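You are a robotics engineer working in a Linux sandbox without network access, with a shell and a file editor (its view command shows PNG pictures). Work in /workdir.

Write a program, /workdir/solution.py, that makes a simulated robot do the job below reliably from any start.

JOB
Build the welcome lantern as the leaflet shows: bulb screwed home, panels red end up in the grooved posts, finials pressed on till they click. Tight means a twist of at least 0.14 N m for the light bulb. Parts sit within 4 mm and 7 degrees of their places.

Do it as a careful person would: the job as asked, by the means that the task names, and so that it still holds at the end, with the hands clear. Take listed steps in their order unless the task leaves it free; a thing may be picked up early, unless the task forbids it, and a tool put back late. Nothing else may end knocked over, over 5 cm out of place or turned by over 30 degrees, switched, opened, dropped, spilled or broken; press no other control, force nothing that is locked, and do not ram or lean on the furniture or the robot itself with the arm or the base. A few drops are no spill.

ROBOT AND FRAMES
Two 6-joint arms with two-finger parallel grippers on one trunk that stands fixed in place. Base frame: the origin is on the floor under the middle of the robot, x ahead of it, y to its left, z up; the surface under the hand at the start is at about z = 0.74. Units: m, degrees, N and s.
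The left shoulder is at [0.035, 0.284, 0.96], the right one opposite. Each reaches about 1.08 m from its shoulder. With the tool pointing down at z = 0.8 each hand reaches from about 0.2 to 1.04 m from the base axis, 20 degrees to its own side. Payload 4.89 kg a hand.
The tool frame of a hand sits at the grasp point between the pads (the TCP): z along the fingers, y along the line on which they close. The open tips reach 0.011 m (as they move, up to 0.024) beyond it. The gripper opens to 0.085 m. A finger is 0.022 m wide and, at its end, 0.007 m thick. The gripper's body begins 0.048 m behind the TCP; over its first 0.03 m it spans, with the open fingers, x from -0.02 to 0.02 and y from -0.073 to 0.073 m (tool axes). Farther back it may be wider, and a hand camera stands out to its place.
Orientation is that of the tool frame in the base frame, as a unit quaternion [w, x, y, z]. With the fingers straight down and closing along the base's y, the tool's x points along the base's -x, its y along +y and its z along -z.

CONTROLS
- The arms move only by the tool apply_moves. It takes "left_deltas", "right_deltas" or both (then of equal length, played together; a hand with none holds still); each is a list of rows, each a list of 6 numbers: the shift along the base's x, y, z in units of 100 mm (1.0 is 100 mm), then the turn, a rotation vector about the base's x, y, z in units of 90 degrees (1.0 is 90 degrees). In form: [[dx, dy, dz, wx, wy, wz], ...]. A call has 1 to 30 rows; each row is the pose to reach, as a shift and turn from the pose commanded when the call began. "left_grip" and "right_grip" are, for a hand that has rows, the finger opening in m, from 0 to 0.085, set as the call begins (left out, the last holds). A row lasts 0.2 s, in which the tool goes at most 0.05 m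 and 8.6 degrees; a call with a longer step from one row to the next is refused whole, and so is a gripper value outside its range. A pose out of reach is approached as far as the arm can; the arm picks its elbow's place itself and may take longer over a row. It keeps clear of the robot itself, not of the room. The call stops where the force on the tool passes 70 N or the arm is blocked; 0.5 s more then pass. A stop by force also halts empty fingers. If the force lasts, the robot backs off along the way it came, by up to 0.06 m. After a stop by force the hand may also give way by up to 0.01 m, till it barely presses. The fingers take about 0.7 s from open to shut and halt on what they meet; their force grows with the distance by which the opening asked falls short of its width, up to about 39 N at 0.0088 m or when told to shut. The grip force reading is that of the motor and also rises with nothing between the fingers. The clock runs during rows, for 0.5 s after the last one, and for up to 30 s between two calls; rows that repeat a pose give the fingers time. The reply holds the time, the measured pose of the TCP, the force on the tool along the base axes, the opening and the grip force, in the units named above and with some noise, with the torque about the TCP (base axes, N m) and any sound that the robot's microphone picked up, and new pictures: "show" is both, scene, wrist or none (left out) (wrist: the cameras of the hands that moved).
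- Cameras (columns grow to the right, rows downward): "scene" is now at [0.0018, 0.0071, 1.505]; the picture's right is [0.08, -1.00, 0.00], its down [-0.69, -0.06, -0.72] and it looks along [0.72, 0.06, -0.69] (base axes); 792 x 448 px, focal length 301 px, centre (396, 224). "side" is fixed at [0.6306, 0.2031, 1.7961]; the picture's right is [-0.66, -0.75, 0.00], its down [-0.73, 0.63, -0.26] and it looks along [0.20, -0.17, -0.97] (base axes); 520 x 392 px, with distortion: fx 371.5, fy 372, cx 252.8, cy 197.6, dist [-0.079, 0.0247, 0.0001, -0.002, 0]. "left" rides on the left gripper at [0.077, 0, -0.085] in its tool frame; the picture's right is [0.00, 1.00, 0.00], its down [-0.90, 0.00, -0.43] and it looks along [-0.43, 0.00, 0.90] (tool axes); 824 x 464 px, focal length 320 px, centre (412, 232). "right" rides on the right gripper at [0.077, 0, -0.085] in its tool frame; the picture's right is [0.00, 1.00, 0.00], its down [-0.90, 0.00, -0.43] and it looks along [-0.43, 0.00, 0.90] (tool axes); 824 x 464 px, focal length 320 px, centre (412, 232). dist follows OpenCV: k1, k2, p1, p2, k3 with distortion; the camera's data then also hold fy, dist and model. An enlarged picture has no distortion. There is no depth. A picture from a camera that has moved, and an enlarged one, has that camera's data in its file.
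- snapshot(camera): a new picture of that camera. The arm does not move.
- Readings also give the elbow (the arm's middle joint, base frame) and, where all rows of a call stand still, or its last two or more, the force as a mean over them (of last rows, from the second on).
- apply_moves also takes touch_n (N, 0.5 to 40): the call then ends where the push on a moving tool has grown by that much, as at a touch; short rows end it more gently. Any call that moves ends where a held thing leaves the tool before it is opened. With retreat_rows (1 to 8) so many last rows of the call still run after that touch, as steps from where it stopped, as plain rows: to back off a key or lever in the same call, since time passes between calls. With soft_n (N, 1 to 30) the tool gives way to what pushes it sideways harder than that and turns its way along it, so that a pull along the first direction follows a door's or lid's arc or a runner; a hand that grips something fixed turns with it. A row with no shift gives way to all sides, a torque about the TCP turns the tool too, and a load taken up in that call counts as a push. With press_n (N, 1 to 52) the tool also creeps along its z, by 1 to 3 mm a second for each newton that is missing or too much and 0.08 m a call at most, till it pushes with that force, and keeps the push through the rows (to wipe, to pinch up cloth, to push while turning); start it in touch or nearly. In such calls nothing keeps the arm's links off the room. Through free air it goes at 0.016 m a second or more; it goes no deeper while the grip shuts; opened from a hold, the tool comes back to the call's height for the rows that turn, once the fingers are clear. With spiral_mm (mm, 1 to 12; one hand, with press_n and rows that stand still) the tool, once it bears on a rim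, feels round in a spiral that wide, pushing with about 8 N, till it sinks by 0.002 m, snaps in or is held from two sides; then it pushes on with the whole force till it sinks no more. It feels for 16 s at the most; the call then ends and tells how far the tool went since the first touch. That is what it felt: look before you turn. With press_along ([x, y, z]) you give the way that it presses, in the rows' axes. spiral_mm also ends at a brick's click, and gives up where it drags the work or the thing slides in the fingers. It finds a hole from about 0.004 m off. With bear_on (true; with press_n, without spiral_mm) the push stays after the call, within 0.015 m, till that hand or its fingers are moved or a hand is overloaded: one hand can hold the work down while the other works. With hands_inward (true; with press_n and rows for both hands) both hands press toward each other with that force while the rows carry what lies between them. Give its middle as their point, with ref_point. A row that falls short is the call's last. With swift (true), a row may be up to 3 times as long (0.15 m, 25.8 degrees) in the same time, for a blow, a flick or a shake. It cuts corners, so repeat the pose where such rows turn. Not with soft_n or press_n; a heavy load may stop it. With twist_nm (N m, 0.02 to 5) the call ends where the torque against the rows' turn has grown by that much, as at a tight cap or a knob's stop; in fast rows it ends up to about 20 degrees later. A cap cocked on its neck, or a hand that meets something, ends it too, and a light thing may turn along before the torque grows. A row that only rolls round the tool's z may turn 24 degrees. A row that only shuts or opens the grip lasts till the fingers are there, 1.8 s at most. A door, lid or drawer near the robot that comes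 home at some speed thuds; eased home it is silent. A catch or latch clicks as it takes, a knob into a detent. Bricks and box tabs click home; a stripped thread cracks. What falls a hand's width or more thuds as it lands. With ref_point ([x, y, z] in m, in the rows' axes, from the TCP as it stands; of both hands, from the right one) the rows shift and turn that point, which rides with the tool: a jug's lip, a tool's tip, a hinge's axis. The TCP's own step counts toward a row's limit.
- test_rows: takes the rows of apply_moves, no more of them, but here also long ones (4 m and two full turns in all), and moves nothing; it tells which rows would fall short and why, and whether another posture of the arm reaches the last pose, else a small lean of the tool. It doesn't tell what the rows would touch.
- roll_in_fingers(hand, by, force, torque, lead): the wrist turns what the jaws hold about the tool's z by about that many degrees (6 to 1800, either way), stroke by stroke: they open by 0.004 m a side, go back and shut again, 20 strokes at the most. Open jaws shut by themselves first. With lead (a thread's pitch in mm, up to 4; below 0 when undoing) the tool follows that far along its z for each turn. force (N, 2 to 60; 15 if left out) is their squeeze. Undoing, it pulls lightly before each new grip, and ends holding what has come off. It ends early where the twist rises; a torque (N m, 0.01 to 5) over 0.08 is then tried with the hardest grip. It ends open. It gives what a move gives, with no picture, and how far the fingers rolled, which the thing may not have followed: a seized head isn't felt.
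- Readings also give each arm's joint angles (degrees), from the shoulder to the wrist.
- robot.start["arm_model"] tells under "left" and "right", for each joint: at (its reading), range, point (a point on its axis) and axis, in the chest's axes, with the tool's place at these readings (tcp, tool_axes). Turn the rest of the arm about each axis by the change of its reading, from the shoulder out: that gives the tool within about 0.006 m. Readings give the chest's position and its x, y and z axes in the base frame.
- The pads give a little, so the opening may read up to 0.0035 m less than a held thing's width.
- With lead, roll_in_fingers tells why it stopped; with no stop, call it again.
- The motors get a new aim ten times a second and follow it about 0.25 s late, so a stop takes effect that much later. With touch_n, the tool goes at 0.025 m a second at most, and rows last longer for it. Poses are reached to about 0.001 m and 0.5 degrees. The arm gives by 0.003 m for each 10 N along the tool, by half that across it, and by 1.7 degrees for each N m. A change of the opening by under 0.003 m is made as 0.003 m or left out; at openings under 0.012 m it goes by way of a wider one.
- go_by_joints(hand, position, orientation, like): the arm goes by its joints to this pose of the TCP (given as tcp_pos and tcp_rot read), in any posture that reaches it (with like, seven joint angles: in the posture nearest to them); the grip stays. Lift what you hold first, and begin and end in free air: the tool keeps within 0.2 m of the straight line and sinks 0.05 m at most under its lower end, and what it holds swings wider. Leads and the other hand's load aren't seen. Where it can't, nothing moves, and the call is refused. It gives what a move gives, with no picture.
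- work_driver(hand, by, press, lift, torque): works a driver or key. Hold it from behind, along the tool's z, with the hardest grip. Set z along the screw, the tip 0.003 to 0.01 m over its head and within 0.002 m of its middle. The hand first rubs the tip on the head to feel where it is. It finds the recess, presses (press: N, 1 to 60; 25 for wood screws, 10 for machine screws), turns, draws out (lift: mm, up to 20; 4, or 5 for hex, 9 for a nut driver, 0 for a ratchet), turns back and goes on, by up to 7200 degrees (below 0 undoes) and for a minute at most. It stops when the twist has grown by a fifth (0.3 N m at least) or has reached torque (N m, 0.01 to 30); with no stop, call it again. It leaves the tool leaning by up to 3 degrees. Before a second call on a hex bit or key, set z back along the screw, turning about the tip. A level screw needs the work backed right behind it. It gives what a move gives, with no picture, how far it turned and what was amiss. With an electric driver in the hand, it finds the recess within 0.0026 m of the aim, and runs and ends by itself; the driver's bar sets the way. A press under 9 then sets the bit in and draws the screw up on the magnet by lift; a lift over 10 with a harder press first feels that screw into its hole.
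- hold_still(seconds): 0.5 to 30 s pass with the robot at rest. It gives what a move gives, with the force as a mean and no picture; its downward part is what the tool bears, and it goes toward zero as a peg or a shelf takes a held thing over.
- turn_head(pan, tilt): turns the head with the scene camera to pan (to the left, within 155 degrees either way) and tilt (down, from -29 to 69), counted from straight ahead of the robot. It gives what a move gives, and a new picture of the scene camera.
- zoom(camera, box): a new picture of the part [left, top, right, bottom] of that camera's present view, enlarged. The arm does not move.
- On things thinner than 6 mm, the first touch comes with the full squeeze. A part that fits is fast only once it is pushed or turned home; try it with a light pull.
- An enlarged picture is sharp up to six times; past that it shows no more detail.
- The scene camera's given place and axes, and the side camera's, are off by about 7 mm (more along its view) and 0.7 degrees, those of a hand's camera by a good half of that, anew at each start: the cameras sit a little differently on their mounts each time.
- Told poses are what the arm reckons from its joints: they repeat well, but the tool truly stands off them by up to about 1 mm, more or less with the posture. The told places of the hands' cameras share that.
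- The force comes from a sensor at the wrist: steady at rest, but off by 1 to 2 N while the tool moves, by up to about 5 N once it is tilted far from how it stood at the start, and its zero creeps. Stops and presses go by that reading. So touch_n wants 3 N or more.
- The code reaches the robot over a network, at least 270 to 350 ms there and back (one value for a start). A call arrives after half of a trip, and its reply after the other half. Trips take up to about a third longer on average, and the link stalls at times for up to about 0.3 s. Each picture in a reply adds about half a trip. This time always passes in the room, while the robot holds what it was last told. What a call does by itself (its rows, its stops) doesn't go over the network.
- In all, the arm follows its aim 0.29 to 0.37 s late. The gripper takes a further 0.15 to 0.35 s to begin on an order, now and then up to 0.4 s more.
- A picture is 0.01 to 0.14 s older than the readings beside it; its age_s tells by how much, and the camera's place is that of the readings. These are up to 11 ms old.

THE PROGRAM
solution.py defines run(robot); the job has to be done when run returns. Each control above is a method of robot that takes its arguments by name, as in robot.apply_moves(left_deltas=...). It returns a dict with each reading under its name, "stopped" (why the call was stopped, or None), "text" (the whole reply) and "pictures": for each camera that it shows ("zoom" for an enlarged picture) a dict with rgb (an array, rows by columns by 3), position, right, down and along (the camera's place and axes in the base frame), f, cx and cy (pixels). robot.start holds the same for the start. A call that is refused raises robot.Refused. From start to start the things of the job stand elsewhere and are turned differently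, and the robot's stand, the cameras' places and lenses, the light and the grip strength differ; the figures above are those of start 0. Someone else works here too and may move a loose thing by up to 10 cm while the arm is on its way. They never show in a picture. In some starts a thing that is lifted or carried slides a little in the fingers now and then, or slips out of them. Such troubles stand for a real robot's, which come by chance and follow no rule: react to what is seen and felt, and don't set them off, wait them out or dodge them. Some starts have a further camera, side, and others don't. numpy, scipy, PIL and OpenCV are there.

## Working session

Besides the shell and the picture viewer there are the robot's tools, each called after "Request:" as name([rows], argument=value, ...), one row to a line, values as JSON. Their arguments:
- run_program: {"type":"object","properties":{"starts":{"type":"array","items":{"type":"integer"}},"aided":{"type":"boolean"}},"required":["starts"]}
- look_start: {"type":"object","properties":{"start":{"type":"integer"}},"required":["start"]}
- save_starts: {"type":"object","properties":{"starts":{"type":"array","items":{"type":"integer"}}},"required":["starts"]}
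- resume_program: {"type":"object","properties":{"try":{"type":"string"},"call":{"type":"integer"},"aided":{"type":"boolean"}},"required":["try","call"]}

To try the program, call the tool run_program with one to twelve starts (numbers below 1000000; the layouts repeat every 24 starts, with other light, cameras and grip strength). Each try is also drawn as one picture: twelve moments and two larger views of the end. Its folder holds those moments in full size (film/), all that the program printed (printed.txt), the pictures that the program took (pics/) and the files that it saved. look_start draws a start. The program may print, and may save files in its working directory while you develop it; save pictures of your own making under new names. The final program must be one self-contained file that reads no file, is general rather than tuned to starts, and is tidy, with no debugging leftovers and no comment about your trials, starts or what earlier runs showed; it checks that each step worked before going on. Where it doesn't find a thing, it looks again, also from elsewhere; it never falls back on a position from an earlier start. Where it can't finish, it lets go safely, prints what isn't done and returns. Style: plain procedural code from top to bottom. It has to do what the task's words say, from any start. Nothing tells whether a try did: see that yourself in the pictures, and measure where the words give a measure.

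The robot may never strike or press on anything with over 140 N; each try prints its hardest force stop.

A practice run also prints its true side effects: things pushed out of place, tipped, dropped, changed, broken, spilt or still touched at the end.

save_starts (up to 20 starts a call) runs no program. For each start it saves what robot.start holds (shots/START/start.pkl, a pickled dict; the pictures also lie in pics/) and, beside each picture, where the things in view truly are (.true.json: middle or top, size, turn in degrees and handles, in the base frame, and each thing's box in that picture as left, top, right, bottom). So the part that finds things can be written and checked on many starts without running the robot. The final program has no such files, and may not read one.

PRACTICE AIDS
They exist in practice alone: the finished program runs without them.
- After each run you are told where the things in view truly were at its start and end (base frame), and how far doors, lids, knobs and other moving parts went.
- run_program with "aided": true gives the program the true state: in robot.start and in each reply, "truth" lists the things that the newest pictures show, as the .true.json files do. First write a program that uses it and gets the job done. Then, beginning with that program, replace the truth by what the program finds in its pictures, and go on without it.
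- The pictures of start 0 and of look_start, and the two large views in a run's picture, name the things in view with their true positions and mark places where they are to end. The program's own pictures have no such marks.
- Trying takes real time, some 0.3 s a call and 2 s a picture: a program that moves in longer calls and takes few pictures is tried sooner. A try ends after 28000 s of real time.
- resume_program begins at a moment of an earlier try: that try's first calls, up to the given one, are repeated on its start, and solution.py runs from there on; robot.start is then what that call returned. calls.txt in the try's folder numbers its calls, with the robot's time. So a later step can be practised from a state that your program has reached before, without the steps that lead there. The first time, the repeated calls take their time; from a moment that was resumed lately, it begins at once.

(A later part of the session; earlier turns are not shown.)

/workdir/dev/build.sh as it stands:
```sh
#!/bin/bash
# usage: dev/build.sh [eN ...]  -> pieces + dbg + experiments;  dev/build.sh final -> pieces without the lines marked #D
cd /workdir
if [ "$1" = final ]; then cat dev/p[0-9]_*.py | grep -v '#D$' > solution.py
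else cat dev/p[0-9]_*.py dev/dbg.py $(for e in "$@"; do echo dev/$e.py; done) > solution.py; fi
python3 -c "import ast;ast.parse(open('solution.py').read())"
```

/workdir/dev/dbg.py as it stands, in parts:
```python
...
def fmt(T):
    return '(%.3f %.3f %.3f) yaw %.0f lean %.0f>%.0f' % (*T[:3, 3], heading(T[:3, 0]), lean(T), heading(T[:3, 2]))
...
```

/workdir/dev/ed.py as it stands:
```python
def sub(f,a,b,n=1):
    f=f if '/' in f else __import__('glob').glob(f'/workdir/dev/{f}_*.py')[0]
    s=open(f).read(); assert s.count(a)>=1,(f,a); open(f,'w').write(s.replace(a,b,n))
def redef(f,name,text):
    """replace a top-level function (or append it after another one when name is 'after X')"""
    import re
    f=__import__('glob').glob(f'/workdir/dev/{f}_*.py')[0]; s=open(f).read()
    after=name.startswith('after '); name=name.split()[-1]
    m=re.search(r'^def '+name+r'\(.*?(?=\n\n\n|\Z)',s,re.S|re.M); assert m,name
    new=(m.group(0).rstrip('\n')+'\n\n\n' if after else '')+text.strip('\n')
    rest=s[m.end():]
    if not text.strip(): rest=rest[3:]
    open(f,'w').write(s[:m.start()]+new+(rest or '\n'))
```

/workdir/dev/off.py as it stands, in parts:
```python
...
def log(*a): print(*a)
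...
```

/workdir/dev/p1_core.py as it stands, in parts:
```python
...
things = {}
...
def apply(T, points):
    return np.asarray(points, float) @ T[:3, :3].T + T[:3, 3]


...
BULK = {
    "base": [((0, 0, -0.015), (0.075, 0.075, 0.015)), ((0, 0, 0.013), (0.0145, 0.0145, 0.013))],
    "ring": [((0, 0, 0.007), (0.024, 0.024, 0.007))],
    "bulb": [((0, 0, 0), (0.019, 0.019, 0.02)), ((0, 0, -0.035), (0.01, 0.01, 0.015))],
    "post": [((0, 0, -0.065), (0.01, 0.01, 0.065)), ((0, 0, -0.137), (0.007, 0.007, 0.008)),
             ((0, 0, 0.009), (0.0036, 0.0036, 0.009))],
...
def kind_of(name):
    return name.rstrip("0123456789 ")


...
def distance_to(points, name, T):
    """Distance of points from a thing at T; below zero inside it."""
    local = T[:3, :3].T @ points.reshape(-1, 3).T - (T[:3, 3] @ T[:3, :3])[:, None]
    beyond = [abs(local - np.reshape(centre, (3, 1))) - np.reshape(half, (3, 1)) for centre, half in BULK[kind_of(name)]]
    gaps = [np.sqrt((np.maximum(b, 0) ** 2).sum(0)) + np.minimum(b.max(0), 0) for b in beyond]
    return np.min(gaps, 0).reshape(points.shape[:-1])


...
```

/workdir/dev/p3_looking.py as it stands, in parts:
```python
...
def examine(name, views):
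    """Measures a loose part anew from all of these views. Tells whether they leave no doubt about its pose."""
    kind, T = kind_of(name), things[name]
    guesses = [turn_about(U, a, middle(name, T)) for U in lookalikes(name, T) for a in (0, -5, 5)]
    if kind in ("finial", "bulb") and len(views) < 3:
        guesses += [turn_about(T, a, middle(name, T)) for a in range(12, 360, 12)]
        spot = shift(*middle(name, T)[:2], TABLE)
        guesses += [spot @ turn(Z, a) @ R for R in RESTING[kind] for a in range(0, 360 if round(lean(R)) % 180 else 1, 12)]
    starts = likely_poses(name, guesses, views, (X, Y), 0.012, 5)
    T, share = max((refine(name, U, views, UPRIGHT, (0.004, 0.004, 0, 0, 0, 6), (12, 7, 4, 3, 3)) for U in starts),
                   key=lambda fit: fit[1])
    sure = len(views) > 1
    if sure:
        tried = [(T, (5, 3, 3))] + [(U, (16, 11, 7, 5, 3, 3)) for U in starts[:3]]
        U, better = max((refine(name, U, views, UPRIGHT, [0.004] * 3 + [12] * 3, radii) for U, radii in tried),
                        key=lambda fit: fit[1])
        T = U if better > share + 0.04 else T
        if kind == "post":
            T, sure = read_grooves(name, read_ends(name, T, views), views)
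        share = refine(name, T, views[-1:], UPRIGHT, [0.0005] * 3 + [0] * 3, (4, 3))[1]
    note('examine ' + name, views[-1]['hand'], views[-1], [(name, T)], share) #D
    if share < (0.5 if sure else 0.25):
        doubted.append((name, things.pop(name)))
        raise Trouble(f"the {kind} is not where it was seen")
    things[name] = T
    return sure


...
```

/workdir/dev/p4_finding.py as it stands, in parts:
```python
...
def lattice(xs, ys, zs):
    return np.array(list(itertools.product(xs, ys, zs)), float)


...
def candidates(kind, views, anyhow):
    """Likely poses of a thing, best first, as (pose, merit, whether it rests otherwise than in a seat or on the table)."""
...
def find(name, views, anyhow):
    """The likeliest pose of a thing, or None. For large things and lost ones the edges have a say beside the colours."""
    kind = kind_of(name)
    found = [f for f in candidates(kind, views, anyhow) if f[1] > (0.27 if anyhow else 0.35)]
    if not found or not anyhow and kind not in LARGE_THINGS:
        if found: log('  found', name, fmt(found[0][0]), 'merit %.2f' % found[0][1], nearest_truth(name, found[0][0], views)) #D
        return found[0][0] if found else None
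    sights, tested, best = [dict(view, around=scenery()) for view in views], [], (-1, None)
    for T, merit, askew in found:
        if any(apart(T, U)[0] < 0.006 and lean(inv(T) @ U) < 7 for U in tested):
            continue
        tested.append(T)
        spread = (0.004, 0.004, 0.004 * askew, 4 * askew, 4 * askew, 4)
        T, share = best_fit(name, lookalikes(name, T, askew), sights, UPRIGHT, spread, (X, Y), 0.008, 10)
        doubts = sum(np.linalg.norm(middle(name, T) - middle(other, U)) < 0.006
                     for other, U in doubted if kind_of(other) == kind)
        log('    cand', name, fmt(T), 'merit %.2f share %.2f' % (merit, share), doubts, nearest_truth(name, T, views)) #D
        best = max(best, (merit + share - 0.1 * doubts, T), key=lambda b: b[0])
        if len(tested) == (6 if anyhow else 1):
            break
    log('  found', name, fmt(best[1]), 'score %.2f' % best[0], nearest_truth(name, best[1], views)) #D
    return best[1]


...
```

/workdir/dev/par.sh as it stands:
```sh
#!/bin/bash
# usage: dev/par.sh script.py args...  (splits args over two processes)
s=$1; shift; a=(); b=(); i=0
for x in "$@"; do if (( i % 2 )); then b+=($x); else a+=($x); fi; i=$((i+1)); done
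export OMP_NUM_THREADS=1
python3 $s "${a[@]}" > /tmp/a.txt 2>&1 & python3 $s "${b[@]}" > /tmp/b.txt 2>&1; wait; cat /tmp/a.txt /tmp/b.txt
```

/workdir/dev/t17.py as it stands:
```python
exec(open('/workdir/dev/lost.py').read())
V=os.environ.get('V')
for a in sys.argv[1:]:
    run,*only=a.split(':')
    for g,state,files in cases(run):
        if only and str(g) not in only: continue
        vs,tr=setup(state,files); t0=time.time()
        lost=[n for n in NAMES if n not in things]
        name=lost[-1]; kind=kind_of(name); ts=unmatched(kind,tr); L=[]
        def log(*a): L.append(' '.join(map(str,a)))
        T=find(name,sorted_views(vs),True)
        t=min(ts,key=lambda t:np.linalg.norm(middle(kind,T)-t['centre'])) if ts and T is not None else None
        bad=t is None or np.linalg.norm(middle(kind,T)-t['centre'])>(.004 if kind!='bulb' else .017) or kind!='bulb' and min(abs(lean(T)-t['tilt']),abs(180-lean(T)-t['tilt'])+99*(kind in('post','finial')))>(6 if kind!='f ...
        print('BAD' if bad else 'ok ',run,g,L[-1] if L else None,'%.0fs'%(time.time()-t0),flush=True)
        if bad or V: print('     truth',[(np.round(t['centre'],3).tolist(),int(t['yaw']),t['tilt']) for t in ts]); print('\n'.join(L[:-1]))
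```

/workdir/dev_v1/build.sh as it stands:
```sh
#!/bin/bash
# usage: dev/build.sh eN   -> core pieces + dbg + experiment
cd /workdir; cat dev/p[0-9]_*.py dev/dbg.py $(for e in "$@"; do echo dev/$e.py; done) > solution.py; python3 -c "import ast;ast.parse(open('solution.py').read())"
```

```bash
cd /workdir && for r in 018 019 025 031 033 036 038 039 043 045 046 055 056; do for d in runs/${r}_start*; do s=$(grep -h "slipped out\|slid down" $d/printed.txt | cut -d: -f1 | tr '\n' ','); [ -n "$s" ] && echo "$(basename $d) $s $(tail -1 $d/printed.txt | cut -c1-60)"; done; done; echo; grep -H "^SLIP" runs/0{19,25,31,33,36,38,39,46,55}_start*/log.txt | cut -c6-150; sed -n '/^BULK/,/^def inland/p' dev/p1_core.py; sed -n '/^def note_slip/,/^def play/p' dev/p1_core.py
```

```text
018_start4 base, Not done: frame, panel 1, panel 2, panel 3, panel 4, post 1,
019_start48 ring,finial 3,finial 3, The lantern is built.
019_start49 post 1, Not done: frame, panel 1, panel 2, panel 3, panel 4, post 1,
025_start100 finial 1, The lantern is built.
025_start102 post 3,finial 4, The lantern is built.
025_start103 panel 4,finial 4, The lantern is built.
025_start104 base, The lantern is built.
025_start106 finial 3, The lantern is built.
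025_start99 panel 4, Not done: frame, panel 4, finial 1, finial 2, finial 3, fini
031_start122 finial 2, The lantern is built.
031_start123 finial 1,finial 2, The lantern is built.
031_start124 post 1,frame,finial 3, The lantern is built.
031_start126 post 1,finial 2,finial 2,finial 4, The lantern is built.
031_start130 frame, The lantern is built.
031_start131 panel 2,panel 4, Not done: frame, panel 4, finial 1, finial 2, finial 3, fini
033_start149 ring, Not done: frame, ring, panel 1, panel 2, panel 3, panel 4, p
033_start153 panel 3, The lantern is built.
036_start12 post 1,panel 4,finial 1, Not done: finial 4
036_start15 finial 2,finial 4, The lantern is built.
036_start19 panel 4, The lantern is built.
036_start20 base,panel 2, The lantern is built.
038_start63 panel 2, The lantern is built.
038_start69 frame, The lantern is built.
038_start70 base,bulb, The lantern is built.
038_start71 finial 2, The lantern is built.
039_start168 post 3,panel 1, The lantern is built.
039_start169 finial 4, The lantern is built.
039_start172 post 1,frame, The lantern is built.
039_start174 base, The lantern is built.
039_start176 panel 4, The lantern is built.
043_start184 ring,finial 4, The lantern is built.
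043_start187 base, The lantern is built.
045_start201 panel 1, The lantern is built.
045_start202 panel 2,frame,finial 2, The lantern is built.
046_start181 post 4,finial 2, The lantern is built.
046_start194 panel 4, The lantern is built.
046_start202 panel 4,finial 4, The lantern is built.
055_start1025 post 2, The lantern is built.
055_start1034 post 3,frame,finial 3,finial 4,finial 4, The lantern is built.
055_start1131 base, The lantern is built.
055_start1139 base, The lantern is built.
055_start1141 finial 4, The lantern is built.
056_start204 panel 1, Not done: frame, panel 1, finial 1, finial 2, finial 3, fini
056_start207 finial 4, The lantern is built.
056_start209 post 2, The lantern is built.
056_start212 post 1,frame,finial 3, The lantern is built.
056_start213 ring,finial 3, The lantern is built.

019_start48/log.txt:SLIP ring at (0.634 -0.237 0.755) yaw 9 lean 0>-121 after 1.7 s
019_start48/log.txt:SLIP finial 3 at (0.679 -0.204 0.824) yaw -67 lean 83>-63 after 6.8 s
019_start48/log.txt:SLIP finial 3 at (0.762 -0.364 0.841) yaw 0 lean 58>-58 after 4.9 s
019_start49/log.txt:SLIP post 1 at (0.765 0.067 1.009) yaw 22 lean 0>-135 after 4.7 s
025_start100/log.txt:SLIP finial 1 at (0.762 -0.268 0.777) yaw 174 lean 85>170 after 4.3 s
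025_start102/log.txt:SLIP post 3 at (0.808 0.291 0.944) yaw -43 lean 0>-100 after 5.0 s
025_start102/log.txt:SLIP finial 4 at (0.830 0.138 0.925) yaw 22 lean 14>96 after 7.5 s
025_start103/log.txt:SLIP panel 4 at (0.815 0.003 1.034) yaw -87 lean 1>74 after 6.8 s
025_start103/log.txt:SLIP finial 4 at (0.829 0.035 0.948) yaw -107 lean 0>-64 after 8.6 s
025_start104/log.txt:SLIP base at (0.710 0.000 0.791) yaw 171 lean 0>-179 after 5.7 s
025_start106/log.txt:SLIP finial 3 at (0.722 -0.520 0.762) yaw 84 lean 84>87 after 1.6 s
025_start99/log.txt:SLIP panel 4 at (0.921 -0.269 0.951) yaw -151 lean 3>99 after 4.0 s
031_start122/log.txt:SLIP finial 2 at (0.906 -0.159 0.811) yaw -153 lean 83>-174 after 4.3 s
031_start123/log.txt:SLIP finial 1 at (0.740 -0.130 0.888) yaw -15 lean 38>-85 after 6.8 s
031_start123/log.txt:SLIP finial 2 at (0.720 -0.439 0.813) yaw 141 lean 84>140 after 3.8 s
031_start124/log.txt:SLIP post 1 at (0.728 0.188 0.952) yaw -89 lean 0>72 after 5.2 s
031_start124/log.txt:SLIP frame at (0.732 -0.029 0.987) yaw -79 lean 0>-85 after 5.4 s
031_start124/log.txt:SLIP finial 3 at (0.726 -0.200 0.919) yaw 111 lean 9>172 after 5.9 s
031_start126/log.txt:SLIP post 1 at (0.904 0.451 1.011) yaw -96 lean 0>-138 after 4.5 s
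031_start126/log.txt:SLIP finial 2 at (0.749 -0.125 0.948) yaw 98 lean 0>-135 after 11.4 s
031_start126/log.txt:SLIP finial 2 at (0.726 -0.077 0.932) yaw 28 lean 0>120 after 5.3 s
031_start126/log.txt:SLIP finial 4 at (0.875 -0.004 0.899) yaw 64 lean 36>-4 after 7.5 s
031_start130/log.txt:SLIP frame at (0.709 -0.037 0.939) yaw 32 lean 0>-56 after 6.3 s
031_start131/log.txt:SLIP panel 2 at (0.872 -0.151 0.903) yaw -3 lean 3>-92 after 2.6 s
031_start131/log.txt:SLIP panel 4 at (0.663 -0.026 1.053) yaw -62 lean 0>-150 after 48.1 s
033_start149/log.txt:SLIP ring at (0.728 0.282 0.813) yaw 49 lean 0>130 after 4.6 s
033_start153/log.txt:SLIP panel 3 at (0.864 -0.366 1.015) yaw 1 lean 3>-87 after 4.7 s
036_start12/log.txt:SLIP post 1 at (0.670 0.068 1.008) yaw 4 lean 0>-88 after 7.0 s
036_start12/log.txt:SLIP panel 4 at (0.774 0.013 1.054) yaw 100 lean 0>145 after 7.0 s
036_start12/log.txt:SLIP finial 1 at (0.667 -0.065 0.937) yaw 25 lean 1>139 after 6.6 s
036_start15/log.txt:SLIP finial 2 at (0.965 -0.072 0.808) yaw -0 lean 89>75 after 3.9 s
036_start15/log.txt:SLIP finial 4 at (1.024 -0.124 0.763) yaw 125 lean 84>121 after 1.8 s
036_start19/log.txt:SLIP panel 4 at (0.797 -0.063 1.085) yaw 171 lean 1>-54 after 5.9 s
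036_start20/log.txt:SLIP finial 3 at (0.719 -0.044 0.792) yaw -94 lean 86>-95 after 4.6 s
036_start20/log.txt:SLIP panel 2 at (0.827 -0.008 1.032) yaw -4 lean 1>-61 after 5.4 s
038_start63/log.txt:SLIP panel 2 at (0.814 -0.191 0.902) yaw 0 lean 3>-87 after 2.1 s
038_start69/log.txt:SLIP frame at (0.719 0.075 0.974) yaw 83 lean 0>-4 after 6.0 s
038_start70/log.txt:SLIP base at (0.727 0.005 0.798) yaw 17 lean 0>117 after 4.0 s
038_start70/log.txt:SLIP bulb at (0.805 0.143 0.800) yaw 161 lean 72>130 after 4.7 s
038_start71/log.txt:SLIP finial 2 at (0.712 -0.306 0.811) yaw -105 lean 81>-153 after 3.4 s
039_start168/log.txt:SLIP post 3 at (0.828 0.115 0.947) yaw 153 lean 1>-122 after 8.4 s
039_start168/log.txt:SLIP panel 1 at (0.862 -0.201 0.903) yaw 178 lean 3>-86 after 2.0 s
039_start169/log.txt:SLIP finial 4 at (0.879 -0.042 0.958) yaw 57 lean 0>31 after 7.1 s
039_start172/log.txt:SLIP post 1 at (0.767 0.081 1.020) yaw -39 lean 1>-73 after 6.2 s
039_start172/log.txt:SLIP frame at (0.672 0.142 0.895) yaw 176 lean 0>16 after 4.0 s
039_start174/log.txt:SLIP finial 2 at (0.696 0.085 0.799) yaw 138 lean 84>137 after 4.4 s
039_start176/log.txt:SLIP panel 4 at (0.797 -0.035 1.059) yaw 70 lean 0>-156 after 6.0 s
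046_start181/log.txt:SLIP post 4 at (0.843 0.156 0.946) yaw -179 lean 1>-85 after 5.9 s
046_start181/log.txt:SLIP finial 2 at (0.812 -0.359 0.800) yaw -123 lean 77>-161 after 5.3 s
046_start194/log.txt:SLIP panel 4 at (0.856 -0.250 0.903) yaw -179 lean 3>-89 after 2.4 s
046_start202/log.txt:SLIP panel 4 at (0.772 -0.095 1.064) yaw -61 lean 0>-154 after 6.0 s
046_start202/log.txt:SLIP finial 4 at (0.828 -0.165 0.907) yaw -47 lean 39>-114 after 7.1 s
055_start1025/log.txt:SLIP ring at (0.700 -0.301 0.756) yaw -124 lean 1>139 after 19.4 s
055_start1025/log.txt:SLIP post 2 at (0.831 0.012 0.938) yaw 123 lean 0>-119 after 7.8 s
055_start1034/log.txt:SLIP post 3 at (0.811 0.209 0.944) yaw -58 lean 0>-101 after 5.5 s
055_start1034/log.txt:SLIP frame at (0.709 0.000 0.923) yaw 175 lean 0>9 after 23.8 s
055_start1034/log.txt:SLIP finial 3 at (0.741 -0.174 0.864) yaw 178 lean 0>30 after 4.5 s
055_start1034/log.txt:SLIP finial 4 at (0.696 -0.167 0.971) yaw -56 lean 72>-74 after 6.2 s
055_start1034/log.txt:SLIP finial 4 at (0.715 -0.318 0.770) yaw 176 lean 84>174 after 7.2 s
055_start1131/log.txt:SLIP ring at (0.724 -0.300 0.765) yaw 41 lean 0>-114 after 4.9 s
055_start1139/log.txt:SLIP base at (0.796 0.104 0.808) yaw -57 lean 0>-87 after 4.1 s
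055_start1141/log.txt:SLIP finial 4 at (0.740 0.141 0.937) yaw -10 lean 3>33 after 6.5 s
BULK = {
    "base": [((0, 0, -0.015), (0.075, 0.075, 0.015)), ((0, 0, 0.013), (0.0145, 0.0145, 0.013))],
    "ring": [((0, 0, 0.007), (0.024, 0.024, 0.007))],
    "bulb": [((0, 0, 0), (0.019, 0.019, 0.02)), ((0, 0, -0.035), (0.01, 0.01, 0.015))],
    "post": [((0, 0, -0.065), (0.01, 0.01, 0.065)), ((0, 0, -0.137), (0.007, 0.007, 0.008)),
             ((0, 0, 0.009), (0.0036, 0.0036, 0.009))],
    "panel": [((0, 0, -0.064), (0.049, 0.002, 0.064))],
    "frame": [((0, 0, -0.004), (0.075, 0.075, 0.004))],
    "finial": [((0, 0, 0.012), (0.0085, 0.0085, 0.012))],
    "post rack": [((0, 0, 0.011), (0.035, 0.125, 0.011))],
    "panel rack": [((0, 0, 0.012), (0.06, 0.1, 0.012))],
    "spacer": [((0, 0, 0.0025), (0.06, 0.006, 0.0025))] + [((x, 0, 0.007), (0.005, 0.06, 0.007)) for x in (-0.058, 0.058)],
    "leaflet": [((0.1, 0, 0.15), (0.1, 0.21, 0.15))],
}


# How thick things are where the fingers take them.
WIDTH = {"base": 0.029, "ring": 0.052, "bulb": 0.041, "post": 0.02, "panel": 0.004, "frame": 0.033, "finial": 0.0185}


def kind_of(name):
    return name.rstrip("0123456789 ")


def small_loose_parts():
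    return [name for name in things if kind_of(name) in ("ring", "bulb", "finial") and name not in mounted]


def bulk_balls(name, T):
    """Points on a thing's boxes as small balls, placed by T."""
    points = []
    for middle, half in BULK[kind_of(name)]:
        steps = [np.linspace(-h, h, int(h / 0.012) + 2) for h in half]
        points += [np.add(middle, p) for p in itertools.product(*steps)]
    return np.c_[apply(T, points), np.zeros(len(points))]


def distance_to(points, name, T):
    """Distance of points from a thing at T; below zero inside it."""
    local = T[:3, :3].T @ points.reshape(-1, 3).T - (T[:3, 3] @ T[:3, :3])[:, None]
    beyond = [abs(local - np.reshape(centre, (3, 1))) - np.reshape(half, (3, 1)) for centre, half in BULK[kind_of(name)]]
    gaps = [np.sqrt((np.maximum(b, 0) ** 2).sum(0)) + np.minimum(b.max(0), 0) for b in beyond]
    return np.min(gaps, 0).reshape(points.shape[:-1])


def distance_to_things(points, ignore=()):
    """Distance of each point from the nearest thing that is not ignored."""
    gap = np.full(points.shape[:-1], 1.0)
    for name, T in things.items():
        if name not in ignore:
            gap = np.minimum(gap, distance_to(points, name, T))
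    return gap


def inland(points):
def note_slip(hand):
    """A part has slid off the pads. If the closing fingers have caught it again, it now hangs by its upper end."""
    name, grip = held.pop(hand)
    call("hold_still", seconds=1.0)
    if opening(hand) < 0.002:
        raise Trouble(f"the {kind_of(name)} slipped out of the fingers")
    T, tips = tool(hand) @ grip, tool(hand) @ shift(z=fingertip(opening(hand)))
    slid = max(extent(name, T)[:, 2].max() - tips[2, 3] - 0.012, 0)
    held[hand], now["held width"] = (name, inv(tool(hand)) @ shift(z=-slid) @ T), opening(hand)
    raise Trouble(f"the {kind_of(name)} slid down to the fingertips")


def play(hand, poses, grip=None, **options):
```

```bash
cd /workdir && python3 - <<'E'
exec(open('/workdir/dev/ed.py').read())
redef('p3','after read_grooves','''
def overlaps_mounted(name, T):
    """Whether a loose part at T would share its room with a like part in the lantern: then that one was seen instead."""
    centre, half = BULK[kind_of(name)][0]
    core = apply(T, centre + np.array(list(itertools.product((-0.6, 0, 0.6), repeat=3))) * half)
    return any((distance_to(core, other, things[other]) < 0.002).mean() > 0.25
               for other in mounted if kind_of(other) == kind_of(name))
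''')
sub('p3','''    if share < (0.5 if sure else 0.25):
        doubted''','''    if share < (0.5 if sure else 0.25) or overlaps_mounted(name, T):
        doubted''')
sub('p4','''    found = [f for f in candidates(kind, views, anyhow) if f[1] > (0.27 if anyhow else 0.35)]''',
'''    found = [f for f in candidates(kind, views, anyhow) if f[1] > (0.27 if anyhow else 0.35) and not overlaps_mounted(name, f[0])]''')
sub('p4','''        best = max(best, (merit + share - 0.1 * doubts, T), key=lambda b: b[0])
''','''        if not overlaps_mounted(name, T):
            best = max(best, (merit + share - 0.1 * doubts, T), key=lambda b: b[0])
''')
sub('p4',"    log('  found', name, fmt(best[1]),","    if best[1] is not None: log('  found', name, fmt(best[1]),")
E
dev/build.sh final; python3 dev/lint.py; grep -l "^SLIP panel\|^DROPPED panel" runs/*/log.txt | cut -d/ -f2 | tr '\n' ' '; cat dev/off.py
```

```text
unused top ['run']
Counter({'table': 5, 'clicked': 5, 'table top': 5, 'base was': 3, 'robot': 2, 'held width': 2, 'turn': 2, 'taken from': 2, 'text': 1})
long [(1368, 130)]
nodoc []
024_start76 024_start77 025_start103 025_start99 031_start131 033_start153 036_start12 036_start19 036_start20 037_start36 037_start37 037_start39 037_start40 037_start42 037_start44 037_start45 038_start63 039_start168 039_start176 040_start112 040_start113 040_start117 040_start118 040_start119 046_start194 046_start202 import sys, json, glob, os; sys.path.insert(0,'/workdir')
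from tools import montage
for _f in sorted(glob.glob('/workdir/dev/p[0-9]_*.py'))+['/workdir/dev/dbg.py']:
    exec(compile(open(_f).read(), _f, 'exec'))
def settool(hand, T, width=.085):
    q = Rotation.from_matrix(T[:3,:3]).as_quat(); now[hand+'_tcp_pos']=T[:3,3]; now[hand+'_tcp_rot']=[q[3],*q[:3]]; now[hand+'_width']=width
now['table']=shift(0.45,0,TABLE)
for _h in SIDE: settool(_h, parked(_h))
def fake(hand, p, width=0.085):
    axes = np.array([p["right"], p["down"], p["along"]], float).T
    C = shift(*p['position']); C[:3,:3]=Rotation.from_matrix(axes).as_matrix()
    T = C @ inv(HAND_CAMERA); q = Rotation.from_matrix(T[:3,:3]).as_quat()
    now[hand+'_tcp_pos']=T[:3,3]; now[hand+'_tcp_rot']=[q[3],*q[:3]]; now[hand+'_width']=width
    return view_of(hand, p)
def loadpng(hand, f, width=0.085):
    p=json.load(open(f[:-4]+'.json')); p['rgb']=cv2.imread(f)[...,::-1].copy(); return fake(hand,p,width)
def loadpkl(hand, f, width=0.085):
    p=pickle.load(open(f,'rb'))
    if p['rgb'].ndim<3: p['rgb']=cv2.imdecode(p['rgb'],1)
    v=fake(hand,p,p.get('opening',width)); v['truth']=p.get('truth'); return v
def loadview(f):
    v=pickle.load(open(f,'rb')); rgb=cv2.imdecode(v['jpg'],1).astype(np.float32)
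    v['rgb']=rgb; v['tone']=np.sqrt(cv2.GaussianBlur(rgb,(0,0),0.8)); return v

def log(*a): print(*a)
def survey_data(s, run='017'):
    vs=[loadview(f) for f in sorted(glob.glob(f'/workdir/runs/{run}_start{s}/v*survey.pkl'))][:6]
    seen=[]
    for t in sum((v['truth'] for v in vs), []):
        if not any(q['name']==t['name'] and np.linalg.norm(np.subtract(q['centre'],t['centre']))<.01 for q in seen): seen.append(t)
    return vs, seen
def plan_picture(extra=(), out='/tmp/plan.png'):
    im=np.full((520,1000,3),255,np.uint8); px=lambda P:(np.c_[500-P[:,1]*800,520-(P[:,0]-.5)*800]).astype(np.int32)
    cv2.polylines(im,[px(apply(now['table'],[(0,-1,0),(0,1,0)]))],False,(0,0,0),1)
    for n,T in list(things.items())+list(extra):
        for m,h in BULK[kind_of(n)]:
            P=apply(T,lattice(*[(a-b,a+b) for a,b in zip(m,h)])); cv2.polylines(im,[cv2.convexHull(px(P))],True,(200,0,0) if n in things and T is things[n] else (0,0,255),1)
    cv2.imwrite(out,im); return im
```

```bash
cd /workdir && python3 - <<'E'
exec(open('/workdir/dev/ed.py').read())
sub('p4','''    found = [f for f in candidates(kind, views, anyhow) if f[1] > (0.27 if anyhow else 0.35) and not overlaps_mounted(name, f[0])]''',
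'''    found = [(T, merit, askew) for T, merit, askew in candidates(kind, views, anyhow)
             if merit > (0.27 if anyhow else 0.35) and not overlaps_mounted(name, T)]''')
E
dev/build.sh final; python3 dev/lint.py; time dev/par.sh dev/t17.py 031_start131 036_start12 036_start19 036_start20 037_start36 037_start37 037_start39 037_start40 037_start42 037_start44 037_start45 039_start176 040_start112 040_start113 040_start117 040_start118 046_start202 055_start1034 2>&1 | grep -v "^    cand" | cut -c1-150 | awk '/^ok/{n++; next} {print} END{print n" ok"}'
```

```text
unused top ['run']
Counter({'table': 5, 'clicked': 5, 'table top': 5, 'base was': 3, 'robot': 2, 'held width': 2, 'turn': 2, 'taken from': 2, 'text': 1})
long []
nodoc []
BAD 031_start131 6   found panel 4 (0.731 -0.045 0.908) yaw 29 lean 1>-155 score 1.12 err [-4  3 10] yaw 28 tilt 0 15s
     truth [([0.255, -0.02, 0.034], -3, 90)]
Traceback (most recent call last):
  File "/workdir/dev/t17.py", line 7, in <module>
    vs,tr=setup(state,files); t0=time.time()
          ~~~~~^^^^^^^^^^^^^
  File "<string>", line 23, in setup
TypeError: can only concatenate list (not "NoneType") to list
Traceback (most recent call last):
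  File "/workdir/dev/t17.py", line 7, in <module>
    vs,tr=setup(state,files); t0=time.time()
          ~~~~~^^^^^^^^^^^^^
  File "<string>", line 23, in setup
TypeError: can only concatenate list (not "NoneType") to list
1 ok
real	0m25.560s
user	0m25.060s
sys	0m0.451s
```

```bash
cd /workdir && python3 - <<'E'
exec(open('/workdir/dev/ed.py').read())
redef('p3','overlaps_mounted','''
def overlaps_mounted(name, T):
    """Whether a loose part at T would share its room with a like part in the lantern: then that one was seen instead."""
    centre, half = BULK[kind_of(name)][0]
    core = apply(T, centre + lattice(*[(-h, 0, h) for h in np.maximum(np.subtract(half, 0.02), 0)]))
    return any((distance_to(core, other, things[other]) < 0.004).mean() > 0.25
               for other in mounted if kind_of(other) == kind_of(name))
''')
E
sed -n 5,8p dev/p4_finding.py; dev/build.sh final; python3 dev/lint.py; time dev/par.sh dev/t17.py 031_start131 037_start36 037_start37 037_start39 037_start40 037_start42 037_start44 037_start45 040_start112 040_start113 040_start117 040_start118 046_start202 055_start1034 2>&1 | grep -v "^    cand" | cut -c1-150 | awk '/^ok/{n++; next} {print} END{print n" ok"}'
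```

```text
def lattice(xs, ys, zs):
    return np.array(list(itertools.product(xs, ys, zs)), float)


unused top ['run']
Counter({'table': 5, 'clicked': 5, 'table top': 5, 'base was': 3, 'robot': 2, 'held width': 2, 'turn': 2, 'taken from': 2, 'text': 1})
long []
nodoc []
BAD 031_start131 6     cand panel 4 (0.684 0.060 0.907) yaw 28 lean 4>110 merit 0.39 share 0.59 0 err [ 1  7 10] yaw 28 tilt 0 16s
     truth [([0.255, -0.02, 0.034], -3, 90)]
BAD 037_start37 1   found panel 2 (0.653 0.005 0.823) yaw -42 lean 89>-130 score 1.70 err [-1  1  6] yaw 140 tilt 90 12s
     truth [([0.696, 0.053, 0.816], 140, 90)]
BAD 037_start40 2   found finial 1 (0.712 0.064 0.748) yaw 81 lean 1>-63 score 1.00 err [113 -38  11] yaw -146 tilt 84 6s
     truth [([0.143, 0.173, 0.009], 29, 83)]
BAD 037_start44 5   found panel 3 (1.071 -0.224 0.762) yaw 64 lean 97>-29 score 1.76 err [-5 -1  5] yaw 63 tilt 97 9s
     truth [([1.02, -0.192, 0.765], 63, 97)]
BAD 040_start117 2   found panel 2 (0.943 -0.279 0.870) yaw 10 lean 3>88 score 1.47 err [ 3  1 -3] yaw 10 tilt 5 11s
     truth [([0.94, -0.284, 0.809], 10, 5)]
BAD 040_start117 3   found finial 2 (0.747 0.076 0.763) yaw 157 lean 82>158 score 1.20 err [  90  122 -157] yaw -164 tilt 0 7s
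     truth [([0.038, -0.481, 0.009], 89, 81)]
BAD 040_start113 14   found finial 2 (0.749 -0.380 0.748) yaw -157 lean 84>-157 score 1.52 err [-4 -1  0] yaw 106 tilt 104 5s
     truth [([0.742, -0.383, 0.75], 106, 104)]
BAD 040_start118 2   found panel 2 (0.885 -0.243 0.888) yaw 25 lean 4>-71 score 1.37 err [-4  3 15] yaw 24 tilt 5 10s
     truth [([0.887, -0.241, 0.809], 24, 5)]
BAD 055_start1034 4   found finial 4 (0.778 -0.317 0.761) yaw -143 lean 155>-60 score 1.55 err [-5 -3  1] yaw 161 tilt 81 6s
     truth [([0.785, -0.318, 0.749], 161, 81)]
BAD 055_start1034 5   found finial 4 (0.646 -0.327 0.748) yaw 177 lean 84>177 score 1.57 err [-3 -1  0] yaw -112 tilt 104 6s
     truth [([0.637, -0.326, 0.75], -112, 104)]
42 ok
real	4m50.028s
user	7m57.057s
sys	0m4.230s
```

```bash
cd /workdir && python3 - <<'E'
exec(open('/workdir/dev/ed.py').read())
redef('p4','lattice','')
redef('p1','after rise','''
def lattice(xs, ys, zs):
    return np.array(list(itertools.product(xs, ys, zs)), float)
''')
E
dev/build.sh final; python3 dev/lint.py; diff /tmp/solution_056.py solution.py; python3 -c "
import importlib.util as u; s=u.spec_from_file_location('s','/workdir/solution.py'); m=u.module_from_spec(s); s.loader.exec_module(m); print('loads')"; rm -rf __pycache__; df -h /workdir | tail -1
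```

```text
unused top ['run']
Counter({'table': 5, 'clicked': 5, 'table top': 5, 'base was': 3, 'robot': 2, 'held width': 2, 'turn': 2, 'taken from': 2, 'text': 1})
long []
nodoc []
107a108,111
> def lattice(xs, ys, zs):
>     return np.array(list(itertools.product(xs, ys, zs)), float)
> 
> 
971a976,983
> def overlaps_mounted(name, T):
>     """Whether a loose part at T would share its room with a like part in the lantern: then that one was seen instead."""
>     centre, half = BULK[kind_of(name)][0]
>     core = apply(T, centre + lattice(*[(-h, 0, h) for h in np.maximum(np.subtract(half, 0.02), 0)]))
>     return any((distance_to(core, other, things[other]) < 0.004).mean() > 0.25
>                for other in mounted if kind_of(other) == kind_of(name))
> 
> 
992c1004
<     if share < (0.5 if sure else 0.25):
---
>     if share < (0.5 if sure else 0.25) or overlaps_mounted(name, T):
1094,1097d1105
< def lattice(xs, ys, zs):
<     return np.array(list(itertools.product(xs, ys, zs)), float)
< 
< 
1360c1368,1369
<     found = [f for f in candidates(kind, views, anyhow) if f[1] > (0.27 if anyhow else 0.35)]
---
>     found = [(T, merit, askew) for T, merit, askew in candidates(kind, views, anyhow)
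>              if merit > (0.27 if anyhow else 0.35) and not overlaps_mounted(name, T)]
1372c1381,1382
<         best = max(best, (merit + share - 0.1 * doubts, T), key=lambda b: b[0])
---
>         if not overlaps_mounted(name, T):
>             best = max(best, (merit + share - 0.1 * doubts, T), key=lambda b: b[0])
loads
/dev/vda        252G   32G   50G  40% /
```

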